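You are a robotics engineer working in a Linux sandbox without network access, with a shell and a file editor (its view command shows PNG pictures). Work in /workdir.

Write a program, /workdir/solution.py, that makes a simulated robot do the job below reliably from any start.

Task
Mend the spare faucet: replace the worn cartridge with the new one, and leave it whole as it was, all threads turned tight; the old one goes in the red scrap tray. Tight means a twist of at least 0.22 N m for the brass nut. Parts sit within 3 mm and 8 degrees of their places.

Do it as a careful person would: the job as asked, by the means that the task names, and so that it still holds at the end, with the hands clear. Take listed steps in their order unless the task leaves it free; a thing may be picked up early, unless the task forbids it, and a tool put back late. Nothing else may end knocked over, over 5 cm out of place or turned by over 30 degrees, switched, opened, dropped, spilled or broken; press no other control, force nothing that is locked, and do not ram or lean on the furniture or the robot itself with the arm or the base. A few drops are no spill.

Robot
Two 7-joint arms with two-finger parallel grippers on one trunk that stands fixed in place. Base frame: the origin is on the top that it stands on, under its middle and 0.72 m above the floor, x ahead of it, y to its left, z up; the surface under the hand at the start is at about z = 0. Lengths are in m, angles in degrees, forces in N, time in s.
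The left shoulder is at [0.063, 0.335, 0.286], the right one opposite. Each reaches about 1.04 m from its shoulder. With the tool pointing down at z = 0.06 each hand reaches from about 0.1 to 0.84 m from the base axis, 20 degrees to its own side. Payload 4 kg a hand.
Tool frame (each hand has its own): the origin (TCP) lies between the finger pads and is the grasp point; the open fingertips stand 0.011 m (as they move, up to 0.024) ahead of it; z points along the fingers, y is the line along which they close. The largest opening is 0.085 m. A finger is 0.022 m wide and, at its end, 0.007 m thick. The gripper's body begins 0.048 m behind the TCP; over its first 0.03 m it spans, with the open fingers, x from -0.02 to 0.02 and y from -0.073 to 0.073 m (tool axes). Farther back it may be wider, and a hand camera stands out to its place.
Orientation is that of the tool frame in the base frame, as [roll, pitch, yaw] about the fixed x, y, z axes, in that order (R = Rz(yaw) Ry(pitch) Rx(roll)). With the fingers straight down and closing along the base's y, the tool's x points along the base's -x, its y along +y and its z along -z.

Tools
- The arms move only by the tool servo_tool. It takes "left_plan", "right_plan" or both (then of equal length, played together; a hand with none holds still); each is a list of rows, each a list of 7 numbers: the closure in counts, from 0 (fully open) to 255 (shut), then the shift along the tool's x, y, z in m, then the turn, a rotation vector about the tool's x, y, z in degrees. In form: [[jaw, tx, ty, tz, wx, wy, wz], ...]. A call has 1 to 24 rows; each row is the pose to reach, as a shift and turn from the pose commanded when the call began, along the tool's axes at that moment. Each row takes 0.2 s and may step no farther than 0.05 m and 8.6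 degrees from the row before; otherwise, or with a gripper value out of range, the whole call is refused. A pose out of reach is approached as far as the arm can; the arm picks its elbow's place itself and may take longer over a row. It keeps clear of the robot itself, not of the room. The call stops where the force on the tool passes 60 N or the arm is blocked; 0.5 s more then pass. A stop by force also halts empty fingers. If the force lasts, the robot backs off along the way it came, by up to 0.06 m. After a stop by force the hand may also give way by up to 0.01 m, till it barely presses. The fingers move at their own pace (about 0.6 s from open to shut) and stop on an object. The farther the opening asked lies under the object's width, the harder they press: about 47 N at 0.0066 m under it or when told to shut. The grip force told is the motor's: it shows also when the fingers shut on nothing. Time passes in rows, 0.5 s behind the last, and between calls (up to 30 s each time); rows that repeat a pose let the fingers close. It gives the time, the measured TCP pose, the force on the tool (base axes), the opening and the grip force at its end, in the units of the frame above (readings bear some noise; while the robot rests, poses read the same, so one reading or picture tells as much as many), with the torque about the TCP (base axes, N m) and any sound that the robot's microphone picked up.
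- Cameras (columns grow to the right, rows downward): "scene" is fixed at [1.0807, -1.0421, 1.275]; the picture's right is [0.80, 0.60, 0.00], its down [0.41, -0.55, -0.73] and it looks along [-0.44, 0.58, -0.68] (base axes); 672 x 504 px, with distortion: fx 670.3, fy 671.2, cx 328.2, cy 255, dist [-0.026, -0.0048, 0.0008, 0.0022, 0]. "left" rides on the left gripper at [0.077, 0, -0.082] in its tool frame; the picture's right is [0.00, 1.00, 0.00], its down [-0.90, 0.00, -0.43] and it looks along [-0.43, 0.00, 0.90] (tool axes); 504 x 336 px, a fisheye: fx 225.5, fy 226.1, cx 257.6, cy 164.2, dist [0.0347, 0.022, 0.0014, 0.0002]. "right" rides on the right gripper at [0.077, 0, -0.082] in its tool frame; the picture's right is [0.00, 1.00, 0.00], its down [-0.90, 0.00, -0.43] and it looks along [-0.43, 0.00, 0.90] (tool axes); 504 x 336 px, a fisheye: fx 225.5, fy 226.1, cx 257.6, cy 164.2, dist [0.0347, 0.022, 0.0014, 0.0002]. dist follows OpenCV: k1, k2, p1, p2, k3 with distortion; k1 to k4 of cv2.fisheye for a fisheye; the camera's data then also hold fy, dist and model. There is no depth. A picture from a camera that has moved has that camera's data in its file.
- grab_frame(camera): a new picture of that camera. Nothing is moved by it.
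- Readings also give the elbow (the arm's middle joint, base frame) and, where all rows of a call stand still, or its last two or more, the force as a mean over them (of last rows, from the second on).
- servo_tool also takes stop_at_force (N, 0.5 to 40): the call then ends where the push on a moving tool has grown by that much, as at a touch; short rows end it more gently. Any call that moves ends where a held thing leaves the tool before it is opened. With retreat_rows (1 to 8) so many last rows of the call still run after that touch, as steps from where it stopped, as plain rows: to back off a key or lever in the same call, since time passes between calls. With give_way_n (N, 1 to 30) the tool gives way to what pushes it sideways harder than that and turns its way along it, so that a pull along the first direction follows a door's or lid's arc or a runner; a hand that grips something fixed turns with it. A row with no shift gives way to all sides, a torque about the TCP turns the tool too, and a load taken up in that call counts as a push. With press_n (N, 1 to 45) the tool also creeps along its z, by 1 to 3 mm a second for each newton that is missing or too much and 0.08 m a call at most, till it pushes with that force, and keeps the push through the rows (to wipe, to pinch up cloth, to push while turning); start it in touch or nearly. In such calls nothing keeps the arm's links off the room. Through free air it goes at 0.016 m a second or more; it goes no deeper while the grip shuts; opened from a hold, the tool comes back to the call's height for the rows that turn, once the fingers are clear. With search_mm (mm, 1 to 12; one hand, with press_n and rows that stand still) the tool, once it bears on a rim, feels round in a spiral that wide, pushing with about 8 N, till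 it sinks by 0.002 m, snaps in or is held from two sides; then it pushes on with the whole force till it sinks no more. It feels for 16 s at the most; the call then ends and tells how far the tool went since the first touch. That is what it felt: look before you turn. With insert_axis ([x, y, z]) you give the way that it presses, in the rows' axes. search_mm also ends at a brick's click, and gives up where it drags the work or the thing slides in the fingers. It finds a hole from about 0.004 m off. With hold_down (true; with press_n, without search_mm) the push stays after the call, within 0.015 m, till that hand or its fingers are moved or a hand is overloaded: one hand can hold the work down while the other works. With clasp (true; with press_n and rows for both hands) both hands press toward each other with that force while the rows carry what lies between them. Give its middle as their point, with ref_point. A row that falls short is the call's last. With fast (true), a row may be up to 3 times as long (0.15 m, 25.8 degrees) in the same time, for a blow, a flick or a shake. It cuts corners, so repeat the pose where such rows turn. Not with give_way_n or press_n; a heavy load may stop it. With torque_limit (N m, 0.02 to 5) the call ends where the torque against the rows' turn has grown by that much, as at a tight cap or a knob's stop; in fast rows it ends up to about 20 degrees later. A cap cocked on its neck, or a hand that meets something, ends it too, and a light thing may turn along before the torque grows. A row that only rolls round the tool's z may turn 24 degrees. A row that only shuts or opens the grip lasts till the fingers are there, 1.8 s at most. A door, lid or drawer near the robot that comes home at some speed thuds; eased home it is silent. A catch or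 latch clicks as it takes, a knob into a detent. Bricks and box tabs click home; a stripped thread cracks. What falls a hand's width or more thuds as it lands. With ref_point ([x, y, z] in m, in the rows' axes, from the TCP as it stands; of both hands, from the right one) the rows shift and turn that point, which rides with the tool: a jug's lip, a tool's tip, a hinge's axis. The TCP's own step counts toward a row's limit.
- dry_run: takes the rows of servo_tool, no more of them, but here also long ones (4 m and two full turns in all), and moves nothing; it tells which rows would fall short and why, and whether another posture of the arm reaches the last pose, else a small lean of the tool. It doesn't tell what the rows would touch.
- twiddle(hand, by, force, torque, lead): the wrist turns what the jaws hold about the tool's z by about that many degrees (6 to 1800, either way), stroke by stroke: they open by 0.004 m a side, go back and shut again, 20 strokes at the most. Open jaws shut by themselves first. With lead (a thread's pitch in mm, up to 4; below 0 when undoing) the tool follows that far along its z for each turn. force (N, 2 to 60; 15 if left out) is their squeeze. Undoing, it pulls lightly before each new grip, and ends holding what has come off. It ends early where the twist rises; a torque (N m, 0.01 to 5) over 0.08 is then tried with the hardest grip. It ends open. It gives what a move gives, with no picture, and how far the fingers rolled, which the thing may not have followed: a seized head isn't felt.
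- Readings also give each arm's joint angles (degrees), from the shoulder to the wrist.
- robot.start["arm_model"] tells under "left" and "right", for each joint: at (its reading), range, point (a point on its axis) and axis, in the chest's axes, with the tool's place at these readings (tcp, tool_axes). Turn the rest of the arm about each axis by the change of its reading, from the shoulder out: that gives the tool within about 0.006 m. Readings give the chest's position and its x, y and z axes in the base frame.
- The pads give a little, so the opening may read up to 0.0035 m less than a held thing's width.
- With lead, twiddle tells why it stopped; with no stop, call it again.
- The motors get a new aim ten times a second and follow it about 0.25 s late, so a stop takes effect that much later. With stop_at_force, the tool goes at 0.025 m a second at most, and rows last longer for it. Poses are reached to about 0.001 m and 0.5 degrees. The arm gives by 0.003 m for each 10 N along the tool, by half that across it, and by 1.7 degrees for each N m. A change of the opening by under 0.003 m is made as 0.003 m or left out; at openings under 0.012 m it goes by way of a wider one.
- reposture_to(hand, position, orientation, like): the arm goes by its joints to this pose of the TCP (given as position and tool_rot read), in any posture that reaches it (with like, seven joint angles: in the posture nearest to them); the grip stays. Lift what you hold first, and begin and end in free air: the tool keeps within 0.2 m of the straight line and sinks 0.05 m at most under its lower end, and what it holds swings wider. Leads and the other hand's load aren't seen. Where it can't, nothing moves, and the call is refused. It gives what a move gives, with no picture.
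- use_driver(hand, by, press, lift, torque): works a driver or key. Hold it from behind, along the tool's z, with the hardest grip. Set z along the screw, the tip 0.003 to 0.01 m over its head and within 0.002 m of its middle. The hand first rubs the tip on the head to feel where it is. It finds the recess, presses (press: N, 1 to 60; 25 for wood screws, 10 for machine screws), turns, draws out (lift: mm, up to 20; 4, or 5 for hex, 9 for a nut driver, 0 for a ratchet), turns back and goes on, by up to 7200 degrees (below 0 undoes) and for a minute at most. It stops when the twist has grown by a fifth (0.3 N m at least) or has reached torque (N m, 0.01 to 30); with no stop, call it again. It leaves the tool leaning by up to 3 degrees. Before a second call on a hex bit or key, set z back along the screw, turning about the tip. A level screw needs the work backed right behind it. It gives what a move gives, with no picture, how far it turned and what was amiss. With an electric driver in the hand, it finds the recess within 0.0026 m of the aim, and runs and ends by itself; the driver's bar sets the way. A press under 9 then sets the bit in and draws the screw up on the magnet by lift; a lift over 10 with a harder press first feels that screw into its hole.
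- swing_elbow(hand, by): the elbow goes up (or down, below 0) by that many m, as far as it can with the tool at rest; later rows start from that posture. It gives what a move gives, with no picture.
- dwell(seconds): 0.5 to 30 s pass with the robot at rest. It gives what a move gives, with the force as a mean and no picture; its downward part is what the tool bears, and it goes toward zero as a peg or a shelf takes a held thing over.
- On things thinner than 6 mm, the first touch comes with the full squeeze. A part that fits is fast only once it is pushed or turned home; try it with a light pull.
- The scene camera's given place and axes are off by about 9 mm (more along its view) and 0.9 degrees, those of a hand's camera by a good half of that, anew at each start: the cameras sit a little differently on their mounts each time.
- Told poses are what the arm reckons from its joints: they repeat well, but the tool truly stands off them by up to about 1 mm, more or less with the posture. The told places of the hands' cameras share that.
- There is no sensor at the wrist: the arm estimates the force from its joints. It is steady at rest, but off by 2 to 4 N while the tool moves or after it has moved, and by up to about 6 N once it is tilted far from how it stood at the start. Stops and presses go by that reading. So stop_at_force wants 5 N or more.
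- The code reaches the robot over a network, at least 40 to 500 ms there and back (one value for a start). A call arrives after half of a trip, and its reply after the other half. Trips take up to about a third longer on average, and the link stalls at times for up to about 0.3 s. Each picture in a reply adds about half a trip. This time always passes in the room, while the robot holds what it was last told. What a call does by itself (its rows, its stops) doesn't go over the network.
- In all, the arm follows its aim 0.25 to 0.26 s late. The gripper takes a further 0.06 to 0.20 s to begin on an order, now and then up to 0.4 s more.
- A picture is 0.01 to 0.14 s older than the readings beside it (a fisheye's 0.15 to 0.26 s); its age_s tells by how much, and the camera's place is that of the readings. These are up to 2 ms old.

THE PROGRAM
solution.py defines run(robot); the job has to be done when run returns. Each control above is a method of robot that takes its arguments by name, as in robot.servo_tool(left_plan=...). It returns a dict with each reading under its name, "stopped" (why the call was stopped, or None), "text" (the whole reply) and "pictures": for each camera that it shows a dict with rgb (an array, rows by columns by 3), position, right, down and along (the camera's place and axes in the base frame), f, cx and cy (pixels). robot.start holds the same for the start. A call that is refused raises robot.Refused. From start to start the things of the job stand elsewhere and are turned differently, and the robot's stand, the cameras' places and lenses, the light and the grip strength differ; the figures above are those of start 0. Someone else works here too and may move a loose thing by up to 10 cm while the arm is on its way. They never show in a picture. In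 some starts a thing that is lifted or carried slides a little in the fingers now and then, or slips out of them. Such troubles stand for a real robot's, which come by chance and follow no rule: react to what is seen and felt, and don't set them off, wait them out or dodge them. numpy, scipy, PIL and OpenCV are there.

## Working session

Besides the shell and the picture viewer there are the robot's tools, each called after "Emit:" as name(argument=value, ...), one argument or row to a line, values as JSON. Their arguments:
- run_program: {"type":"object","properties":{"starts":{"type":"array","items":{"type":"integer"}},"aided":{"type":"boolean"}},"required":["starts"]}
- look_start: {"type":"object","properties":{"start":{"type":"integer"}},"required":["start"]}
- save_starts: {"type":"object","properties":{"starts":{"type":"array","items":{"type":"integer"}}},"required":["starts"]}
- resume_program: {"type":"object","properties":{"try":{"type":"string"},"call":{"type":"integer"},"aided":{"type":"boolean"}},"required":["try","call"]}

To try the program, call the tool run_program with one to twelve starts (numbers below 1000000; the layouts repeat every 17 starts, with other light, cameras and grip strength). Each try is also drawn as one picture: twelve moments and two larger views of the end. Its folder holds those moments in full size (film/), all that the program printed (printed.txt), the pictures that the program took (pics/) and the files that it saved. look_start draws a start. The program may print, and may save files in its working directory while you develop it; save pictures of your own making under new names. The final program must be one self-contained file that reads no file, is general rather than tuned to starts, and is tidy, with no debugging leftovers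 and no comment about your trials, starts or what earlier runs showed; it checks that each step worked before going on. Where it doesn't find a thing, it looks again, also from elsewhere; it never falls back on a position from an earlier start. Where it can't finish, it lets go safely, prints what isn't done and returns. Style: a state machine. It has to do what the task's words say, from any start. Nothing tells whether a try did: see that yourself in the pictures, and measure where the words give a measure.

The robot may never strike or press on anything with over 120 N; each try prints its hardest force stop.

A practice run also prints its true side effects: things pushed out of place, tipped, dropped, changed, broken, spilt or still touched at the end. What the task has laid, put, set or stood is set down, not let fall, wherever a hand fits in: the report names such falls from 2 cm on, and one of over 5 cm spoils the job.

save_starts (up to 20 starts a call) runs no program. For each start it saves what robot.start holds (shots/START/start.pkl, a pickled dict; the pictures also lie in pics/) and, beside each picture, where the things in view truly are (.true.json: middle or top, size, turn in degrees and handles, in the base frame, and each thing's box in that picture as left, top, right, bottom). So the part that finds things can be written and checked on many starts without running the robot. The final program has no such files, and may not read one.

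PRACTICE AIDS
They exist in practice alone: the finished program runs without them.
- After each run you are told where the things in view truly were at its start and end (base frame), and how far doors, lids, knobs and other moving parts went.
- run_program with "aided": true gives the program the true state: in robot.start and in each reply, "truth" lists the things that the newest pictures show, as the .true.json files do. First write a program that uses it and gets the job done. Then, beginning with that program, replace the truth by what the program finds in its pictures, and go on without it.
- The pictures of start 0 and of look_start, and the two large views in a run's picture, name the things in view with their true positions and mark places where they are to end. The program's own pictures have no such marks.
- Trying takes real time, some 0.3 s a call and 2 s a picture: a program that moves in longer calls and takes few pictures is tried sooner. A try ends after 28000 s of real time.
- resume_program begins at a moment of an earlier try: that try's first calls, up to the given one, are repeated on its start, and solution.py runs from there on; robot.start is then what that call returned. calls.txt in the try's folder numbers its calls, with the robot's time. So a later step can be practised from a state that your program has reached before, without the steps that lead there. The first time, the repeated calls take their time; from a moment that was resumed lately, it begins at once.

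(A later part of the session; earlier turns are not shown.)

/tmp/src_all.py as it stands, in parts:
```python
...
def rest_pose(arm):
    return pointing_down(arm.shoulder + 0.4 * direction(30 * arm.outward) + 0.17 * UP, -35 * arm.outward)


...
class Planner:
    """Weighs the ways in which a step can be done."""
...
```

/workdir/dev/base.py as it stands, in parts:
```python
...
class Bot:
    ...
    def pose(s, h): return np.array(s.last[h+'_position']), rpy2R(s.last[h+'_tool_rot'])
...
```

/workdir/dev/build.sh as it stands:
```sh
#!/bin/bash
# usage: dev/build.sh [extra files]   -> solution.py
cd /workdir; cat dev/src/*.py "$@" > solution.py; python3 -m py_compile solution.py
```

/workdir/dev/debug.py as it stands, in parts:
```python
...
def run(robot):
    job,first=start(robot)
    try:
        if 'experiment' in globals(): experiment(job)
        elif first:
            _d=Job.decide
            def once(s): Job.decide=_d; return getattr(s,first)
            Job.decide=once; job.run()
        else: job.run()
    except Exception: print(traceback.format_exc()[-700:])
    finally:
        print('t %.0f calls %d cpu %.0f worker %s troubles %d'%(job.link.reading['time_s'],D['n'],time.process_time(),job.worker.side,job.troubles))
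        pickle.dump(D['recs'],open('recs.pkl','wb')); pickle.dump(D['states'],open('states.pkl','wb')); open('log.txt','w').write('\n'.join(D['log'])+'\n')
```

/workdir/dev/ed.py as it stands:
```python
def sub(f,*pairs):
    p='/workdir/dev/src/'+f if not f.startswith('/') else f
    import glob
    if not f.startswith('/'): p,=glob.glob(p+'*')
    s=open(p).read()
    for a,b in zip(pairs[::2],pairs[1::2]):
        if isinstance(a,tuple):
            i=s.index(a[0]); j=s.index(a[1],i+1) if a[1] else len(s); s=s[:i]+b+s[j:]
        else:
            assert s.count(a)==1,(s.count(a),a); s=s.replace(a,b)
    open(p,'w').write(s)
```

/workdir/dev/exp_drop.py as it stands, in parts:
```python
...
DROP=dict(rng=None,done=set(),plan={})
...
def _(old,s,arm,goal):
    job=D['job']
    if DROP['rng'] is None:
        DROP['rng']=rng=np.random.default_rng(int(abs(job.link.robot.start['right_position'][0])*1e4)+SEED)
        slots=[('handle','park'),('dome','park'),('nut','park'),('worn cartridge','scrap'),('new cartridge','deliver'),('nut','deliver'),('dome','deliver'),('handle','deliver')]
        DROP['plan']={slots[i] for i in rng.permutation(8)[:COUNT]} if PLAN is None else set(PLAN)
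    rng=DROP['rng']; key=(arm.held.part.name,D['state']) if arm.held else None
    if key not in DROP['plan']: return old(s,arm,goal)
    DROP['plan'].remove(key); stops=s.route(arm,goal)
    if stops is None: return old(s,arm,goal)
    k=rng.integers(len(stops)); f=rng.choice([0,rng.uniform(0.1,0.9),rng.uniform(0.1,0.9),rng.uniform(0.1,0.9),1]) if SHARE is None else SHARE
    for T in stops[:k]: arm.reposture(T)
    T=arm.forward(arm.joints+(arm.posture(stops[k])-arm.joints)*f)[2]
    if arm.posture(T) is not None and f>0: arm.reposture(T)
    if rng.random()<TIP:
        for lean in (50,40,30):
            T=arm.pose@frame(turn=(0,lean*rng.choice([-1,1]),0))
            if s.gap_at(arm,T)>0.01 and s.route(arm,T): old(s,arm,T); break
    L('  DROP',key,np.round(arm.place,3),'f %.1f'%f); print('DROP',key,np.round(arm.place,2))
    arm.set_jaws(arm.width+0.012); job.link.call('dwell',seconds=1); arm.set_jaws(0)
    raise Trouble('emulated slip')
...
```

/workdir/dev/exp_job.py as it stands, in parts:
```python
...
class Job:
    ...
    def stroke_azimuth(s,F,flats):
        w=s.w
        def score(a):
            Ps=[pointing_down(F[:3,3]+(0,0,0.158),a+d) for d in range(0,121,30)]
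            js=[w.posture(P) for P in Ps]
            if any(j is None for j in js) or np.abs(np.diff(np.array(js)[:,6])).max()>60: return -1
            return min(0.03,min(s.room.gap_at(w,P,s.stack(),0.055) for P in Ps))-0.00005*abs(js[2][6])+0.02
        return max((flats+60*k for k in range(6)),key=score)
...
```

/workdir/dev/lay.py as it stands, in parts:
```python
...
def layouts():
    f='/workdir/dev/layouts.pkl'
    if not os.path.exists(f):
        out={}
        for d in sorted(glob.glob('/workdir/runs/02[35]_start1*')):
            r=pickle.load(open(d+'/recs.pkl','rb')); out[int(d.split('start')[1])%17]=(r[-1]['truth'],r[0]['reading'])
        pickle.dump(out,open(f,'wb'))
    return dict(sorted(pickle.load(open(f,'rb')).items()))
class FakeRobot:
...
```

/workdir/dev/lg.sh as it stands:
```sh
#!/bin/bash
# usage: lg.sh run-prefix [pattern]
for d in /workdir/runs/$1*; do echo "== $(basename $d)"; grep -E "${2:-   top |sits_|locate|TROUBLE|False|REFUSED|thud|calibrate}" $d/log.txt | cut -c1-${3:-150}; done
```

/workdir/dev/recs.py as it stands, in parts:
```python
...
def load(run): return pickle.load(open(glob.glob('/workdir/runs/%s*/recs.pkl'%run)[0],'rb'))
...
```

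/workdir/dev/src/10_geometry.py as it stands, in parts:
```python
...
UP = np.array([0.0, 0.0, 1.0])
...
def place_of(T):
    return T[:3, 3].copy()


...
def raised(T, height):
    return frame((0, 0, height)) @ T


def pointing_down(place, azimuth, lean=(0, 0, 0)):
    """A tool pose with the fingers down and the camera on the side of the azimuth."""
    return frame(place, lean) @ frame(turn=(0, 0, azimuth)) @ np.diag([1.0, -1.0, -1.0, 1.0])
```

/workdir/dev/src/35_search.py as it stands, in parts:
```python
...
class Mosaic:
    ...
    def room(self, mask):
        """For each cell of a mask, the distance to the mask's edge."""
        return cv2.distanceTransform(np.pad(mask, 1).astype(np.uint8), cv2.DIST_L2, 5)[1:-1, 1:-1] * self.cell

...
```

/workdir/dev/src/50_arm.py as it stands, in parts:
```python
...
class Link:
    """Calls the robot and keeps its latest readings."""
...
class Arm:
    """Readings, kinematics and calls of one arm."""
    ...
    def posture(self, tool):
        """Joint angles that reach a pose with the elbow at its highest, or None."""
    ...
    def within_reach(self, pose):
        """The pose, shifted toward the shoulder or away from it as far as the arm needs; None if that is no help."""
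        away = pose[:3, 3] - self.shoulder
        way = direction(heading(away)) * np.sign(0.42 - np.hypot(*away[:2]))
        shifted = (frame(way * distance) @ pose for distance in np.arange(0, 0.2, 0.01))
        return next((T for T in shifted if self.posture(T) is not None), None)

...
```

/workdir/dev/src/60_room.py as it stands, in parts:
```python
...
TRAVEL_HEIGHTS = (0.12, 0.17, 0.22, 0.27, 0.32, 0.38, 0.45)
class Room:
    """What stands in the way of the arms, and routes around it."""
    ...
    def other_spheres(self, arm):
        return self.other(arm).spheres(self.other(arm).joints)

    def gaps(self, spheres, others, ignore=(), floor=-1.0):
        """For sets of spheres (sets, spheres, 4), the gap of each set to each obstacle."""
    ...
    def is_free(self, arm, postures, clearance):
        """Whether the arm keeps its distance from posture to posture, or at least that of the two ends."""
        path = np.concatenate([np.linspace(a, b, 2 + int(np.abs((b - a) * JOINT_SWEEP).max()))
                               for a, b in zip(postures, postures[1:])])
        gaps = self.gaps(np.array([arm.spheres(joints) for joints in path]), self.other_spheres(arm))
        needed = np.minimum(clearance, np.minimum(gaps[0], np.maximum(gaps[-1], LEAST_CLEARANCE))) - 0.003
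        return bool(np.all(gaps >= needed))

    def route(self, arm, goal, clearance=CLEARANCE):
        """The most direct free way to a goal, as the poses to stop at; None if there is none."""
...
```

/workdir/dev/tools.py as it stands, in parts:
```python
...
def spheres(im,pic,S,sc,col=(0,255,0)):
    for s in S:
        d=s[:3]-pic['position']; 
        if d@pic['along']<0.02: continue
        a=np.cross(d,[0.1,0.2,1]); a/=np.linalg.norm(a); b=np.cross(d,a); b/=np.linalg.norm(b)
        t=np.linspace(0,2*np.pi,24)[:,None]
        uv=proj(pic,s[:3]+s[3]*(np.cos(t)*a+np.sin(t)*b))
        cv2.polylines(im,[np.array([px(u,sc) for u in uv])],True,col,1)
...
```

```bash
cd /workdir && dev/build.sh && cat dev/lay.py | head -30 && cat > /tmp/t.py <<'E'
import sys,time; sys.path.insert(0,'/workdir/dev')
from recs import *
link=Link(FakeRobot(layouts()[0][1])); l,r=arms=[Arm(link,s) for s in('left','right')]
print(r.lowest,r.highest,link.reading['arm_model']['right']['range'])
for az in (-110,-95,-80,-65,-19,40,101,160): print(az,r.posture(pointing_down((0.572,-0.096,0.163),az)))
E
python3 /tmp/t.py; sed -n '835,844p' runs/048_start198/log.txt | cut -c1-150; grep -A16 -m2 "HOLD_BOARD" runs/048_start198/log.txt | grep "servo l" | tail -2 | cut -c1-150
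```

```text
import sys,glob,pickle,os
sys.path.insert(0,'/workdir/dev')
def source():
    g={}
    src=''.join(open(f).read() for f in sorted(glob.glob('/workdir/dev/src/*.py')))
    open('/tmp/src_all.py','w').write(src)
    import types
    m=types.ModuleType('src_all'); sys.modules['src_all']=m
    exec(compile(src,'/tmp/src_all.py','exec'),m.__dict__); return m.__dict__
globals().update({k:v for k,v in source().items() if not k.startswith('__')})
def things_from(tr):
    th={}
    t=tr['faucet leaflet']; th['leaflet']=standing(*t['centre'][:2],0,t['yaw'])
    t=tr['new cartridge']; th['new cartridge']=C=standing(*t['centre'][:2],t['foot_top_z'][0],t['yaw'])
    t=tr['spare faucet body']; th['faucet']=F=standing(*t['centre'][:2],0,t['yaw'])@frame((0,0.04,0)); th['handle']=raised(F,0.156)
    t=tr.get('white spares tray'); th['white tray']=standing(*t['centre'][:2],0,t['yaw']) if t else raised(C,-0.004)
    t=tr['fct scrap']; th['red tray']=standing(*t['top'][:2],0,t['yaw'])
    return th
def layouts():
    f='/workdir/dev/layouts.pkl'
    if not os.path.exists(f):
        out={}
        for d in sorted(glob.glob('/workdir/runs/02[35]_start1*')):
            r=pickle.load(open(d+'/recs.pkl','rb')); out[int(d.split('start')[1])%17]=(r[-1]['truth'],r[0]['reading'])
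        pickle.dump(out,open(f,'wb'))
    return dict(sorted(pickle.load(open(f,'rb')).items()))
class FakeRobot:
    def __init__(s,start): s.start=start
def setup(n):
    tr,rd=layouts()[n]; link=Link(FakeRobot(rd)); arms=[Arm(link,s) for s in('left','right')]; room=Room(arms); room.things=things_from(tr)
[-169. -120. -169.   12. -169. -114. -167.] [169.  120.  169.  142.5 169.  114.  167. ] [[-175.0, 175.0], [-126.0, 126.0], [-175.0, 175.0], [2.0, 145.0], [-175.0, 175.0], [-117.0, 117.0], [-175.0, 175.0]]
-110 [ 24.56690691  41.15553861   0.          73.28299389   0.
  65.56146749 134.56690691]
-95 [ 24.56690691  41.15553861   0.          73.28299389   0.
  65.56146749 119.56690691]
-80 [ 24.56690691  41.15553861   0.          73.28299389   0.
  65.56146749 104.56690691]
-65 [24.56690691 41.15553861  0.         73.28299389  0.         65.56146749
 89.56690691]
-19 [24.56690691 41.15553861  0.         73.28299389  0.         65.56146749
 43.56690691]
40 [ 24.56690691  41.15553861   0.          73.28299389   0.
  65.56146749 -15.43309309]
101 [ 24.56690691  41.15553861   0.          73.28299389   0.
  65.56146749 -76.43309309]
160 [  24.56690691   41.15553861    0.           73.28299389    0.
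   65.56146749 -135.43309309]
2277.9      #852 repos l  [0.4343, 0.2058, 0.3126] az -169.2 F [1.0, -1.0, 1.0] Mz -0.18 w 0.0852  
2281.0      #853 repos l  [0.4628, -0.1176, 0.1703] az -168.8 F [1.0, -1.0, 2.0] Mz 0.06 w 0.0852  
2282.0      #854 repos l  [0.4631, -0.1172, 0.1325] az -168.9 F [-0.0, -1.0, 2.0] Mz -0.1 w 0.0852  
2282.0   confirm faucet True err[-0.6 0.2 0.0|-0.1] ag 0.83 rec 185
2284.2      #856 servo l  [0.5346, -0.103, 0.0784] az -169.2 F [1.0, -2.0, 1.0] Mz 0.01 w 0.0852  
2285.6      #857 servo l  [0.5341, -0.1042, 0.0581] az -169.3 F [2.0, -2.0, 2.0] Mz -0.01 w 0.0852  
2287.5      #858 servo l {'stop_at_force': 8} [0.5337, -0.1039, 0.049] az -169.2 F [2.0, -1.0, 3.0] Mz -0.18 w 0.0852  STOP in row 6 (left hand): the 
2290.1      #859 servo l {'press_n': 31} [0.5343, -0.1046, 0.0491] az -169.1 F [-8.0, 6.0, 31.0] Mz -0.04 w 0.0855  
2292.7      #860 servo l {'press_n': 31} [0.5343, -0.1046, 0.0491] az -169.1 F [-3.0, 1.0, 31.0] Mz -0.08 w 0.0855  
2295.3      #861 servo l {'press_n': 31} [0.5342, -0.1046, 0.0491] az -169.1 F [-1.0, 1.0, 32.0] Mz -0.23 w 0.0855  
 234.5      #89 servo l {'press_n': 31} [0.5332, -0.1033, 0.049] az -169.1 F [-3.0, 3.0, 32.0] Mz -0.46 w 0.0855  
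 237.1      #90 servo l {'press_n': 31} [0.5332, -0.1033, 0.049] az -169.1 F [-2.0, 0.0, 31.0] Mz 0.03 w 0.0855  
```

View /workdir/runs/048_start198/film.png

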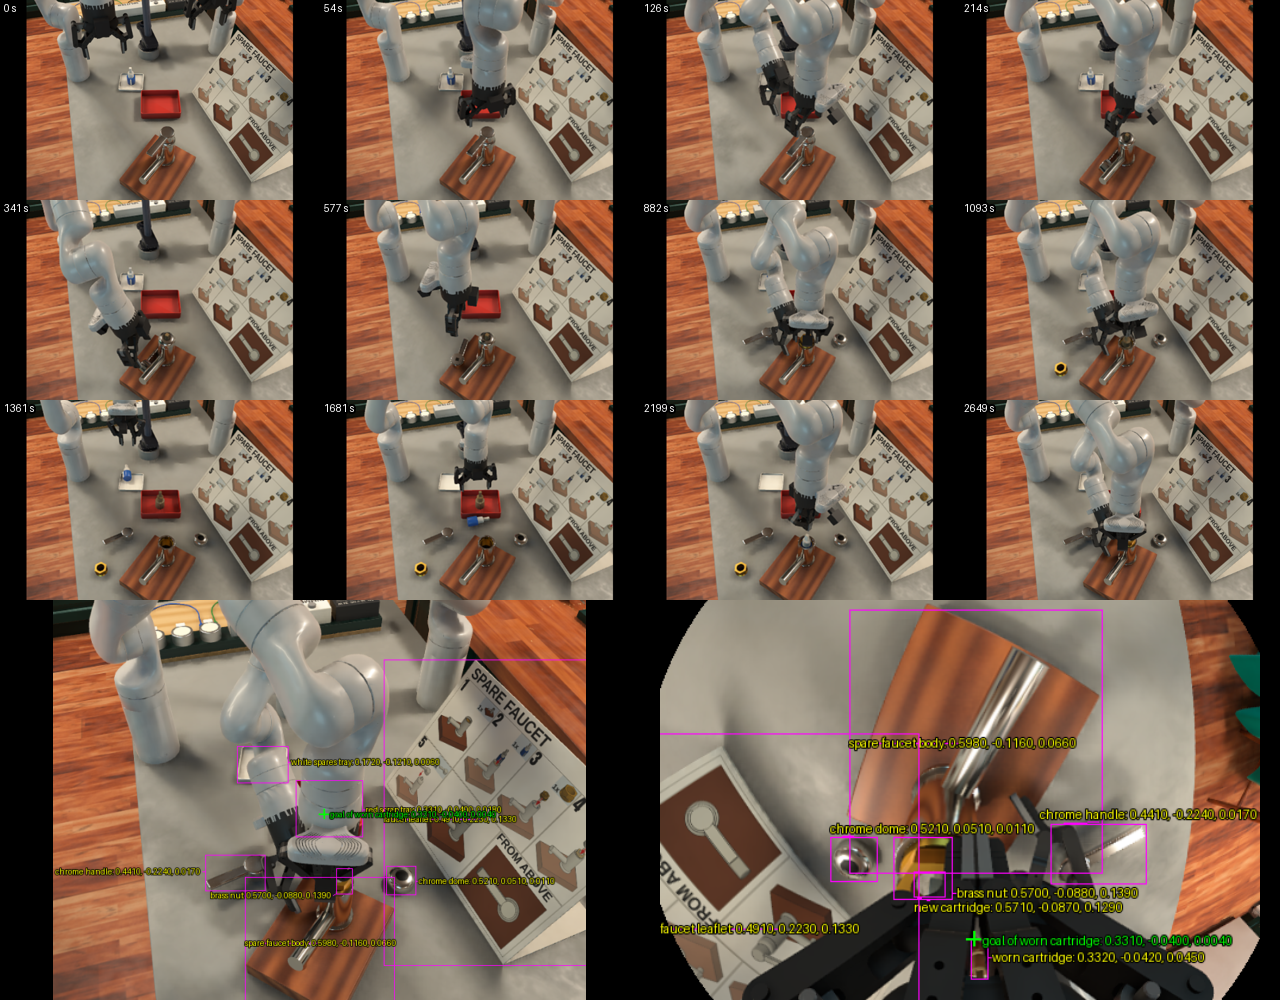

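```bash
cd /workdir && dev/lg.sh 048_start200 'locate|TROUBLE|DROP|sits_|False|^ *[0-9.]+ [A-Z_]+ n' 135 | grep -v -E "RECOVER|RELEASE_B|HOLD_B|TAKE_OFF|PULL_OFF|LOOK_AG" | head -110 | sed 's/the commanded.*//' | cut -c1-135; grep -B3 "left the tool" runs/048_start200/log.txt | grep "#" | cut -c1-130
```

```text
== 048_start200
   0.0 SURVEY n 0 cpu 0
 170.3 PARK n 63 cpu 4
 171.8   DROP ('handle', 'park') [ 0.201 -0.04   0.205] f 0.4
 176.4   TROUBLE emulated slip
 217.6   locate handle 4 NONE sc 0.11 0.18 0.14 0.20 0.18 rec 23 cpu 1
 250.7   locate handle 4 err[36.1 -16.6 32.0|-0.2] TILT90 at [0.114, -0.082, 0.021] tilt 90 sc 0.12 0.24 0.62 0.46 0.23 0.27 0.46 rec 2
 312.6   locate handle 4 err[35.8 -16.2 32.0|-0.4] TILT90 at [0.114, -0.082, 0.021] tilt 90 sc 0.65 0.65 0.37 0.35 0.37 rec 31 cpu 1
 312.6 FETCH n 100 cpu 50
 345.6   locate handle 4 err[35.8 -16.5 32.0|-0.6] TILT90 at [0.114, -0.082, 0.021] tilt 90 sc 0.64 0.64 0.37 0.38 0.36 rec 35 cpu 1
 362.7   TROUBLE the left arm was stopped: stopped in row 8 (left hand): the held thing left the tool; 
 395.2   locate handle 2 err[1.6 -73.7 35.6|11.4] TILT176 at [0.136, -0.134, 0.028] tilt 176 sc 0.14 0.34 0.48 0.46 0.43 rec 38 cpu 1
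 395.2 FETCH n 128 cpu 52
 419.3   locate handle 4 err[0.6 -72.9 35.6|0.4] TILT176 at [0.136, -0.135, 0.028] tilt 176 sc 0.51 0.73 0.44 0.37 0.32 rec 42 cpu 1
 441.6 HAND_OVER n 143 cpu 54
 445.6   TROUBLE the left arm was stopped: stopped (left hand): the held thing left the tool; 
 477.6   locate handle 4 NONE sc 0.12 0.13 0.14 0.15 0.15 rec 47 cpu 1
 512.2   locate handle 4 err[-1.9 -0.3 0.0|0.4] at [0.131, -0.036, 0.0] tilt 0 sc 0.11 0.71 0.50 0.57 0.42 0.34 0.38 rec 51 cpu 42
 580.6   locate handle 4 err[-1.0 0.5 0.0|0.7] at [0.132, -0.037, 0.0] tilt 0 sc 0.74 0.74 0.46 0.46 0.47 rec 55 cpu 1
 649.2 PARK n 207 cpu 102
 650.8   DROP ('dome', 'park') [ 0.183 -0.079  0.192] f 0.6
 655.8   TROUBLE emulated slip
 695.1   locate dome 4 err[0.6 -0.6 0.0|-141.6] at [0.185, -0.08, 0.0] tilt 0 sc 0.72 0.74 0.44 0.34 rec 63 cpu 0
 735.9 UNSCREW n 245 cpu 103
 893.8 PARK n 329 cpu 103
 895.8   DROP ('nut', 'park') [ 0.127 -0.108  0.186] f 0.8
 901.0   TROUBLE emulated slip
 940.7   locate nut 4 err[0.0 -0.4 0.0|120.3] at [0.128, -0.106, 0.0] tilt 0 sc 0.79 0.64 0.79 0.22 rec 72 cpu 1
1029.4 DELIVER n 389 cpu 106
1029.4 SCRAP n 389 cpu 106
1029.4   DROP ('worn cartridge', 'scrap') [0.231 0.029 0.22 ] f 0.0
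1034.2   TROUBLE emulated slip
1125.3 DELIVER n 435 cpu 108
1125.3 SCRAP n 435 cpu 108
1182.3   locate faucet 4 err[-0.2 -0.6 0.0|0.1] at [0.232, 0.029, 0.0] tilt 0 sc 0.77 0.77 rec 86 cpu 0
1182.3 FETCH n 452 cpu 109
1214.2   locate new cartridge 4 err[-0.8 -0.4 0.4|-2.6] at [0.702, 0.12, 0.004] tilt 0 sc 0.64 0.64 0.16 rec 90 cpu 1
1227.8   confirm new cartridge False err[-0.8 -0.4 0.4|-2.6] ag 0.56 rec 90
1227.8   TROUBLE the new cartridge is not in its place
1253.0   locate new cartridge 4 err[-1.1 -0.5 0.3|-4.2] at [0.702, 0.12, 0.004] tilt 0 sc 0.61 0.61 0.15 rec 95 cpu 1
1253.0 FETCH n 473 cpu 111
1285.0   locate new cartridge 4 err[-1.0 -0.1 0.2|-4.3] at [0.702, 0.119, 0.004] tilt 0 sc 0.62 0.62 0.15 rec 99 cpu 1
1298.7   confirm new cartridge False err[-1.0 -0.1 0.2|-4.3] ag 0.52 rec 99
1298.7   TROUBLE the new cartridge is not in its place
1323.7   locate new cartridge 4 err[-0.9 -0.4 0.5|-4.9] at [0.702, 0.12, 0.005] tilt 0 sc 0.63 0.63 0.13 rec 104 cpu 1
1323.7 FETCH n 494 cpu 113
1355.6   locate new cartridge 4 err[-0.9 -0.3 0.5|-3.8] at [0.702, 0.119, 0.004] tilt 0 sc 0.63 0.63 0.14 rec 108 cpu 1
1369.3   confirm new cartridge False err[-0.9 -0.3 0.5|-3.8] ag 0.57 rec 108
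1369.3   TROUBLE the new cartridge is not in its place
1394.4   locate new cartridge 4 err[-0.8 -0.3 0.5|-4.0] at [0.702, 0.12, 0.004] tilt 0 sc 0.62 0.62 0.14 rec 113 cpu 1
1394.4 FETCH n 515 cpu 115
1426.3   locate new cartridge 4 err[-1.0 -0.4 0.5|-4.5] at [0.702, 0.12, 0.004] tilt 0 sc 0.62 0.62 0.13 rec 117 cpu 1
1451.7 DELIVER n 530 cpu 116
1461.4   DROP ('new cartridge', 'deliver') [0.232 0.029 0.236] f 1.0
1466.1   TROUBLE emulated slip
1504.6   TROUBLE the new cartridge is not on the faucet
1550.4   locate new cartridge 4 NONE sc 0.00 0.00 0.02 rec 125 cpu 1
1584.1   locate new cartridge 4 NONE sc 0.00 0.04 0.07 0.02 0.08 0.02 0.08 rec 129 cpu 19
1634.9   locate new cartridge 4 NONE sc 0.00 0.08 0.07 0.01 0.01 0.02 0.01 rec 133 cpu 17
1683.8   locate new cartridge 4 NONE sc 0.00 0.03 0.00 0.13 0.04 0.02 0.02 rec 137 cpu 15
1735.8   locate new cartridge 4 err[-1.0 0.9 -0.3|158.2] at [0.045, 0.162, -0.0] tilt 0 sc 0.00 0.58 0.06 0.03 0.25 0.18 0.07 rec 141 c
1789.5   locate new cartridge 4 err[0.3 -0.3 -0.3|-2.5] at [0.044, 0.163, -0.0] tilt 0 sc 0.68 0.68 0.20 rec 145 cpu 1
1789.5 FETCH n 621 cpu 188
1829.3   locate new cartridge 4 err[0.2 -0.2 -0.1|-1.5] at [0.044, 0.163, -0.0] tilt 0 sc 0.68 0.68 0.20 rec 149 cpu 1
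1848.8 DELIVER n 642 cpu 189
1851.3   TROUBLE the left arm was stopped: stopped (left hand): the held thing left the tool; 
1883.5   locate new cartridge 3 err[-0.2 -0.7 -0.2|-2.9] at [0.048, 0.166, -0.0] tilt 0 sc 0.69 0.69 0.19 rec 153 cpu 1
1883.5 FETCH n 656 cpu 190
1921.5   locate new cartridge 4 err[0.0 -0.2 -0.2|-2.7] at [0.048, 0.166, -0.0] tilt 0 sc 0.71 0.71 0.19 rec 157 cpu 1
1941.6 DELIVER n 677 cpu 191
1943.3   TROUBLE the left arm was stopped: stopped (left hand): the held thing left the tool; 
1978.8   locate new cartridge 3 err[0.8 41.7 28.5|-89.7] TILT90 at [0.039, 0.182, 0.02] tilt 90 sc 0.03 0.70 0.04 rec 161 cpu 1
2015.1   locate new cartridge 4 err[0.9 42.1 28.5|-89.9] TILT90 at [0.039, 0.182, 0.019] tilt 90 sc 0.70 0.70 0.21 rec 165 cpu 1
2015.1 FETCH n 704 cpu 194
2054.2   locate new cartridge 2 err[0.0 41.7 28.7|-90.0] TILT90 at [0.04, 0.182, 0.02] tilt 90 sc 0.78 0.78 0.22 rec 167 cpu 0
2074.3 DELIVER n 719 cpu 194
2074.3 HAND_OVER n 719 cpu 194
2107.3 DELIVER n 733 cpu 197
2115.5 PARK n 736 cpu 197
2138.0 FETCH n 745 cpu 197
2163.6   locate new cartridge 4 err[-0.3 0.4 0.1|-2.2] at [0.41, 0.001, 0.0] tilt 0 sc 0.69 0.69 0.11 rec 173 cpu 1
2181.6 DELIVER n 762 cpu 199
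2198.7   sits_well new cartridge True err[0.3 0.4 -0.3|0.1] ag 0.69 0.50 0.46 0.47 lean 0 az 0 rec 175
2198.7 PUSH_IN n 766 cpu 199
2222.5 CHECK_SEAT n 777 cpu 199
2240.1 FETCH n 783 cpu 199
2267.3   locate nut 4 err[0.1 -0.4 0.0|120.4] at [0.128, -0.106, 0.0] tilt 0 sc 0.79 0.64 0.79 0.20 rec 181 cpu 1
2286.9 DELIVER n 802 cpu 201
2296.2   DROP ('nut', 'deliver') [ 0.128 -0.107  0.155] f 0.8
2301.0   TROUBLE emulated slip
2338.4   locate nut 4 NONE sc 0.09 0.08 0.12 0.10 rec 186 cpu 1
2371.4   locate nut 4 err[88.6 -45.1 -94.1|122.9] TILT50 at [0.061, -0.196, 0.023] tilt 180 sc 0.10 0.79 0.72 0.70 0.75 0.55 0.38 rec 1
2409.4   locate nut 1 err[87.4 -45.8 -94.1|120.5] TILT50 at [0.061, -0.195, 0.023] tilt 180 sc 0.82 0.75 0.66 0.31 rec 191 cpu 0
2409.4 FETCH n 835 cpu 223
2411.4   locate nut 1 err[87.6 -45.9 -94.1|120.4] TILT50 at [0.06, -0.195, 0.023] tilt 180 sc 0.81 0.78 0.66 0.35 rec 192 cpu 0
2425.4 DELIVER n 844 cpu 225
2425.4 HAND_OVER n 844 cpu 225
2460.6 DELIVER n 858 cpu 227
2469.1 PARK n 860 cpu 227
2486.4 FETCH n 867 cpu 227
2517.4   locate nut 4 err[-0.4 0.0 0.0|0.5] at [0.411, 0.0, 0.0] tilt 0 sc 0.77 0.77 0.66 0.26 rec 198 cpu 1
2542.2 DELIVER n 884 cpu 229
2551.9   sits_well nut True err[0.4 -0.1 0.0|0.1] ag 0.67 0.37 0.21 0.22 lean 0 az 30 rec 200
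2551.9 SCREW_ON n 888 cpu 229
2567.7 TIGHTEN n 894 cpu 229
2667.8 CHECK_SEAT n 941 cpu 229
2681.0 FETCH n 947 cpu 230
2709.0   locate dome 4 err[0.6 -0.4 0.0|-139.7] at [0.185, -0.08, 0.0] tilt 0 sc 0.72 0.71 0.41 0.39 rec 207 cpu 0
2730.2 DELIVER n 964 cpu 231
2739.4   DROP ('dome', 'deliver') [ 0.184 -0.08   0.17 ] f 1.0
 357.6      #114 servo l {'stop_at_force': 10} [0.092, -0.1357, 0.0293] az 45.6 F [3.0, 0.0, 2.0] Mz -0.03 w 0.032  
 359.1      #115 servo l  [0.0918, -0.1358, 0.0289] az 45.7 F [2.0, 0.0, -1.0] Mz 0.02 w 0.0323  
 360.6      #116 servo l  [0.0915, -0.1357, 0.0289] az 45.6 F [1.0, 1.0, 2.0] Mz -0.02 w 0.0079  
 362.7      #117 servo l  [0.0909, -0.1361, 0.095] az 45.6 F [2.0, 1.0, -1.0] Mz -0.18 w 0.0  STOP in row 8 (left hand): the held 
 439.1      #142 servo l  [0.1361, -0.1354, 0.0327] az -103.6 F [2.0, -0.0, 0.0] Mz 0.19 w 0.0419  
 441.6      #143 servo l  [0.1363, -0.1353, 0.1026] az -103.6 F [2.0, -1.0, -3.0] Mz 0.07 w 0.0419  
 445.6      #144 repos l  [0.1363, -0.1402, 0.1714] az -103.6 F [3.0, 0.0, -1.0] Mz 0.07 w 0.0  STOP (left hand): the held thing l
1848.8      #642 servo l  [0.05, 0.161, 0.1577] az -18.8 F [2.0, 1.0, -4.0] Mz 0.27 w 0.0099  
1850.5      #643 repos l  [0.05, 0.1607, 0.2207] az -18.8 F [3.0, 1.0, -2.0] Mz 0.39 w 0.0 thud 
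1851.3      #644 repos l  [0.0499, 0.1606, 0.2204] az -18.8 F [2.0, 1.0, -2.0] Mz 0.4 w 0.0  STOP (left hand): the held thing left
1939.1      #676 servo l  [0.0533, 0.1633, 0.0872] az -19.6 F [2.0, 2.0, -1.0] Mz 0.43 w 0.0099  
1941.6      #677 servo l  [0.0534, 0.1635, 0.1568] az -19.6 F [2.0, 1.0, -4.0] Mz 0.24 w 0.0099  
1943.3      #678 repos l  [0.0533, 0.1617, 0.203] az -19.5 F [2.0, 2.0, -1.0] Mz 0.1 w 0.0  STOP (left hand): the held thing left 
```

```bash
cd /workdir && grep -E "calibrate" runs/048_start200/log.txt; grep -A400 "DROP ('dome', 'deliver')" runs/048_start200/log.txt | grep -E "locate|TROUBLE|repos|DROP" | cut -c1-120 | head -48
```

```text
  73.9   calibrate right True err[0.2 -1.5 0.0|0.1] ag 0.10 0.11 0.19 0.19 0.76 0.76 0.80 0.78
 102.0   calibrate left True err[-0.3 -0.6 0.0|0.7] ag 0.19 0.22 0.19 0.18 0.74 0.82 0.78 0.79
2739.4   DROP ('dome', 'deliver') [ 0.184 -0.08   0.17 ] f 1.0
2744.0   TROUBLE emulated slip
2757.2      #975 repos l  [0.1842, -0.0793, 0.1] az 152.0 F [-0.0, 2.0, -1.0] Mz -0.22 w 0.0851  
2763.1      #977 repos l  [0.1843, -0.0796, 0.1001] az -118.2 F [1.0, 2.0, -1.0] Mz 0.13 w 0.0851  
2768.8      #979 repos l  [0.1845, -0.0798, 0.0998] az -28.0 F [1.0, -0.0, -1.0] Mz -0.14 w 0.0851  
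2774.6      #981 repos l  [0.1842, -0.0792, 0.0999] az 61.9 F [2.0, 1.0, -1.0] Mz -0.06 w 0.0851  
2774.6   locate dome 4 NONE sc 0.14 0.17 0.15 0.17 rec 212 cpu 0
2789.6      #983 repos l  [0.1845, -0.0796, 0.2498] az 151.7 F [1.0, 0.0, -2.0] Mz -0.14 w 0.0851  
2795.4      #985 repos l  [0.1847, -0.0796, 0.2501] az -118.3 F [1.0, 2.0, -2.0] Mz -0.08 w 0.0851  
2801.2      #987 repos l  [0.184, -0.08, 0.2498] az -28.0 F [2.0, 1.0, -1.0] Mz 0.06 w 0.0851  
2806.9      #989 repos l  [0.1845, -0.0795, 0.2497] az 61.9 F [1.0, 2.0, -2.0] Mz -0.07 w 0.0851  
2806.9   locate dome 4 err[-1.0 -1.7 0.0|-126.9] at [0.186, -0.281, 0.0] tilt 0 sc 0.14 0.66 0.51 0.48 0.28 0.28 0.26 re
2806.9   locate dome 0 NONE sc  rec 216 cpu 0
2832.2      #991 repos l  [0.4342, -0.0791, 0.2499] az 177.7 F [0.0, 0.0, -2.0] Mz 0.06 w 0.0851  
2838.0      #993 repos l  [0.4342, -0.0795, 0.2494] az -92.5 F [2.0, -1.0, -1.0] Mz 0.03 w 0.0851  
2843.8      #995 repos l  [0.4341, -0.0794, 0.2497] az -2.5 F [3.0, 1.0, -1.0] Mz -0.05 w 0.0851  
2849.6      #997 repos l  [0.4347, -0.0793, 0.2497] az 87.5 F [1.0, 0.0, -1.0] Mz -0.06 w 0.0851  
2849.6   locate dome 4 NONE sc 0.02 0.24 0.26 0.28 0.18 0.24 0.28 rec 220 cpu 8
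2872.5      #999 repos l  [0.3093, 0.1372, 0.2503] az -172.5 F [2.0, -0.0, -0.0] Mz -0.08 w 0.0851  
2878.2      #1001 repos l  [0.3094, 0.1367, 0.2504] az -82.8 F [2.0, 1.0, -2.0] Mz -0.03 w 0.0851  
2884.0      #1003 repos l  [0.3096, 0.1374, 0.2498] az 7.4 F [2.0, -1.0, -0.0] Mz -0.09 w 0.0851  
2889.8      #1005 repos l  [0.3092, 0.1375, 0.2502] az 97.2 F [2.0, -0.0, -1.0] Mz 0.13 w 0.0851  
2889.8   locate dome 4 NONE sc 0.28 0.32 0.24 0.28 0.30 0.23 0.12 rec 224 cpu 9
2913.4      #1007 repos l  [0.0598, 0.1366, 0.2505] az 135.0 F [3.0, 1.0, -1.0] Mz -0.1 w 0.0851  
2919.2      #1009 repos l  [0.0599, 0.1369, 0.2498] az -135.3 F [2.0, 1.0, -1.0] Mz -0.02 w 0.0851  
2925.0      #1011 repos l  [0.0598, 0.1372, 0.2498] az -45.2 F [1.0, 2.0, -1.0] Mz -0.1 w 0.0851  
2930.8      #1013 repos l  [0.0596, 0.1371, 0.2502] az 44.7 F [2.0, 1.0, -1.0] Mz 0.16 w 0.0851  
2930.8   locate dome 4 NONE sc 0.27 0.37 0.20 0.23 0.23 0.23 0.16 rec 228 cpu 9
2930.8   locate dome 0 NONE sc  rec 228 cpu 0
2930.8   locate dome 0 NONE sc  rec 228 cpu 0
2954.8      #1015 repos l  [0.2945, -0.2586, 0.34] az 157.0 F [1.0, 2.0, -1.0] Mz -0.07 w 0.0851  
2960.7      #1017 repos l  [0.3097, -0.2961, 0.2493] az -113.2 F [2.0, 2.0, -1.0] Mz -0.08 w 0.0851  
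2962.4      #1019 repos l  [0.2985, -0.2685, 0.3201] az -113.2 F [2.0, 0.0, -1.0] Mz 0.09 w 0.0851  
2967.8      #1020 repos l  [0.2945, -0.2592, 0.3402] az -23.3 F [0.0, 1.0, -0.0] Mz 0.1 w 0.0851  
2973.6      #1022 repos l  [0.3092, -0.2959, 0.2496] az 66.6 F [2.0, 2.0, -1.0] Mz -0.1 w 0.0851  
2973.6   locate dome 4 err[-0.5 0.7 0.0|-128.3] at [0.184, -0.282, 0.0] tilt 0 sc 0.63 0.62 0.50 0.47 0.44 0.43 0.42 rec
2973.6   locate dome 0 NONE sc  rec 232 cpu 0
2973.6   TROUBLE the dome is not found
2987.8      #1025 repos l  [0.306, -0.2867, 0.2697] az 66.6 F [2.0, 0.0, -1.0] Mz -0.09 w 0.0851  
3002.2      #1026 repos l  [0.1844, -0.0795, 0.27] az 151.8 F [2.0, 1.0, -0.0] Mz -0.07 w 0.0851  
3004.5      #1027 repos l  [0.1851, -0.0791, 0.0994] az 151.8 F [2.0, -1.0, -1.0] Mz -0.09 w 0.0851  
3010.5      #1029 repos l  [0.1844, -0.08, 0.0998] az -118.2 F [2.0, 0.0, -0.0] Mz -0.02 w 0.0851  
3016.2      #1031 repos l  [0.1846, -0.0797, 0.0998] az -28.1 F [1.0, 2.0, -1.0] Mz -0.13 w 0.0851  
3021.9      #1033 repos l  [0.1847, -0.0791, 0.0995] az 61.9 F [1.0, 0.0, -2.0] Mz -0.15 w 0.0851  
3021.9   locate dome 4 NONE sc 0.12 0.19 0.13 0.15 rec 236 cpu 0
3037.0      #1035 repos l  [0.1852, -0.0795, 0.2499] az 151.8 F [1.0, 2.0, -2.0] Mz -0.01 w 0.0851  
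3042.8      #1037 repos l  [0.1847, -0.0794, 0.2499] az -118.0 F [-0.0, 1.0, -1.0] Mz 0.02 w 0.0851  
3048.6      #1039 repos l  [0.1849, -0.0796, 0.2503] az -28.0 F [1.0, -0.0, -2.0] Mz -0.09 w 0.0851  
```

```bash
cd /workdir && ls -la runs/04*/recs.pkl | awk '{print $5,$9}' | tr '\n' ' '; grep -h "confirm.*False" runs/04*/log.txt | cut -c1-110
```

```text
40311442 runs/041_start176/recs.pkl 5 runs/043_start172/recs.pkl 5407224 runs/044_start172/recs.pkl 19842769 runs/045_start184/recs.pkl 10642265 runs/048_start197/recs.pkl  426.1   confirm faucet False err[-1.2 2.8 0.0|-0.3] ag 0.77 rec 25
 996.2   confirm handle False err[-83.3 16.0 0.0|-11.8] ag 0.14 rec 64
 634.3   confirm faucet False err[-3.8 1.6 0.0|0.3] ag 0.76 rec 35
 300.0   confirm dome False err[14.6 5.3 0.0|-2.9] ag 0.31 rec 26
 713.2   confirm worn cartridge False err[-11.2 43.4 26.0|90.0] TILT90 ag 0.17 rec 52
1227.8   confirm new cartridge False err[-0.8 -0.4 0.4|-2.6] ag 0.56 rec 90
1298.7   confirm new cartridge False err[-1.0 -0.1 0.2|-4.3] ag 0.52 rec 99
1369.3   confirm new cartridge False err[-0.9 -0.3 0.5|-3.8] ag 0.57 rec 108
```

```bash
cd /workdir && python3 - <<'E'
import sys; sys.path.insert(0,'dev')
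from ed import sub
sub('/workdir/dev/exp_drop.py', "    if key not in DROP['plan']: return old(s,arm,goal)", "    if key not in DROP['plan'] or 'truth' not in job.link.robot.start: return old(s,arm,goal)")
sub('/workdir/dev/debug.py', "        if 'experiment' in globals(): experiment(job)", "        if 'experiment' in globals() and 'truth' in robot.start: experiment(job)")
E
cat > /tmp/x.py <<'E'
def experiment(job):
    w=job.worker; print(np.round(w.joints),w.posture(w.pose),np.round(w.pose,2))
    pickle.dump(({k:v for k,v in job.link.reading.items() if k not in('pictures','truth','text')},job.room.things),open('st.pkl','wb'))
E
echo "048_start197 79" > dev/resume.txt; dev/build.sh dev/debug.py /tmp/x.py; ls shots/0
```

```text
pics
start.pkl
```

Emit:
resume_program(
  try="048_start197",
  call=79,
  aided=true,
)

```text
start 197: the program ran to its end; ended at 219 s after 0 calls; force stops 0; side effects: none; picture: runs/049_start197/film.png
truly, at the start (base frame, m): spare faucet body middle [0.691, -0.137, 0.066], turned -12.0 degrees; new cartridge middle [0.204, -0.114, 0.045], turned 1.0 degrees; chrome dome middle [0.699, -0.098, 0.143], turned -12.0 degrees; chrome handle middle [0.692, -0.132, 0.173], turned -12.0 degrees; fct scrap top [0.362, -0.125, 0.004], turned 119.0 degrees; faucet leaflet middle [0.497, 0.192, 0.133], turned -18.0 degrees; red scrap tray middle [0.362, -0.125, 0.018], turned 119.0 degrees; white spares tray middle [0.203, -0.114, 0.006], turned 1.0 degrees
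truly, at the end (base frame, m): spare faucet body middle [0.691, -0.137, 0.066], turned -12.0 degrees; new cartridge middle [0.204, -0.114, 0.045], turned 1.0 degrees; chrome dome middle [0.699, -0.098, 0.143], turned -12.0 degrees; chrome handle middle [0.473, -0.205, 0.017], turned 21.0 degrees; worn cartridge middle [0.7, -0.098, 0.129], turned -12.0 degrees; fct scrap top [0.362, -0.125, 0.004], turned 119.0 degrees; faucet leaflet middle [0.497, 0.192, 0.133], turned -18.0 degrees; red scrap tray middle [0.362, -0.125, 0.018], turned 119.0 degrees; pine drawer box middle [0.63, 0.77, 0.179], turned 0.0 degrees; third nail middle [0.731, 0.725, 0.231], slid to 0.0 (shut 0.0, open 0.017)
truly, parts that move: third nail slides from 0 (shut) to 17 (open) mm: 0 at the start, 0 to 0 on the way, 0 at the end
[ -5.  52.  -0.  98. 106.  73.  28.] [ -5.20308583  52.48716449   0.          98.44132052 105.75161942
  72.47213666  28.18684673] [[-0.06 -0.89  0.45  0.69]
 [-0.12  0.46  0.88 -0.1 ]
 [-0.99  0.   -0.14  0.22]
 [ 0.    0.    0.    1.  ]]
t 219 calls 79 cpu 1 worker right troubles 2
```

```bash
cd /workdir && dev/build.sh && cat > /tmp/t.py <<'E'
import sys,time; sys.path.insert(0,'/workdir/dev')
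from recs import *
rd,th=pickle.load(open('/workdir/runs/049_start197/st.pkl','rb'))
link=Link(FakeRobot(rd)); l,r=arms=[Arm(link,s) for s in('left','right')]; room=Room(arms); room.things=th; p=Planner(room)
az=p.stroke_azimuth(r,0,30)+60; goal=pointing_down(place_of(th['faucet'])+0.225*UP,az); print(az,r.posture(goal))
G=lambda j: room.gaps(r.spheres(j)[None],room.other_spheres(r))[0]
print(np.round(G(r.joints),3)); print(np.round(G(r.posture(goal)),3))
for z in TRAVEL_HEIGHTS[3:]:
    T=r.within_reach(raised(r.pose,z-r.pose[2,3])); U=r.within_reach(raised(goal,z-goal[2,3])); print(z,T is not None and np.round(r.posture(T)),U is not None and np.round(U[:3,3],2), room.is_free(r,[r.joints,r.posture(T)],0.02))
print(room.route(r,rest_pose(r)) is not None)
E
python3 /tmp/t.py
```

```text
390 [20.00227016 60.76718805  0.         21.35130612  0.         97.88150583
 -9.99772984]
[0.134 0.419 0.374 0.347 0.458 0.58  0.064 0.052 0.068 0.06  0.1   0.073
 0.04  0.205 0.216 0.246 0.326 0.301 0.194 0.261 0.195 0.354 0.369 0.385
 0.355 0.029 0.013 0.588]
[0.213 0.366 0.317 0.297 0.437 0.514 0.064 0.055 0.069 0.06  0.179 0.084
 0.122 0.181 0.193 0.199 0.272 0.336 0.299 0.312 0.298 0.326 0.325 0.362
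 0.322 0.03  0.029 0.508]
0.27 [ -5.  47.   0.  98. 104.  71.  34.] [ 0.69 -0.1   0.27] True
0.32 [ -5.  42.   0.  97. 102.  70.  40.] [ 0.66 -0.11  0.32] False
0.38 [-5. 36.  0. 94. 98. 68. 49.] [ 0.62 -0.13  0.38] False
0.45 [-5. 31.  0. 89. 94. 67. 61.] [ 0.55 -0.15  0.45] False
True
```

```bash
cd /workdir; ls; ls dev dev/src; wc -l dev/src/*.py solution.py
```

```text
__pycache__
dev
pics
runs
shots
solution.py
start0
dev:
base.py
build.sh
clean_046.py
debug.py
ed.py
exp_collect.py
exp_drop.py
exp_j7.py
exp_job.py
exp_repo.py
exp_side.py
exp_watch.py
fitdev.py
hunt.py
kin.py
lay.py
layouts.pkl
lg.sh
mont.py
ps.py
recs.py
resume.txt
src
src_v1
src_v2
tools.py
vw.py

dev/src:
00_head.py
10_geometry.py
15_solids.py
18_hand.py
20_things.py
30_view.py
35_search.py
40_fit.py
50_arm.py
60_room.py
70_eyes.py
80_plan.py
90_job.py
    22 dev/src/00_head.py
    70 dev/src/10_geometry.py
    59 dev/src/15_solids.py
    56 dev/src/18_hand.py
   207 dev/src/20_things.py
   106 dev/src/30_view.py
    99 dev/src/35_search.py
   147 dev/src/40_fit.py
   255 dev/src/50_arm.py
   126 dev/src/60_room.py
   227 dev/src/70_eyes.py
   275 dev/src/80_plan.py
   610 dev/src/90_job.py
  2259 solution.py
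  4518 total
```

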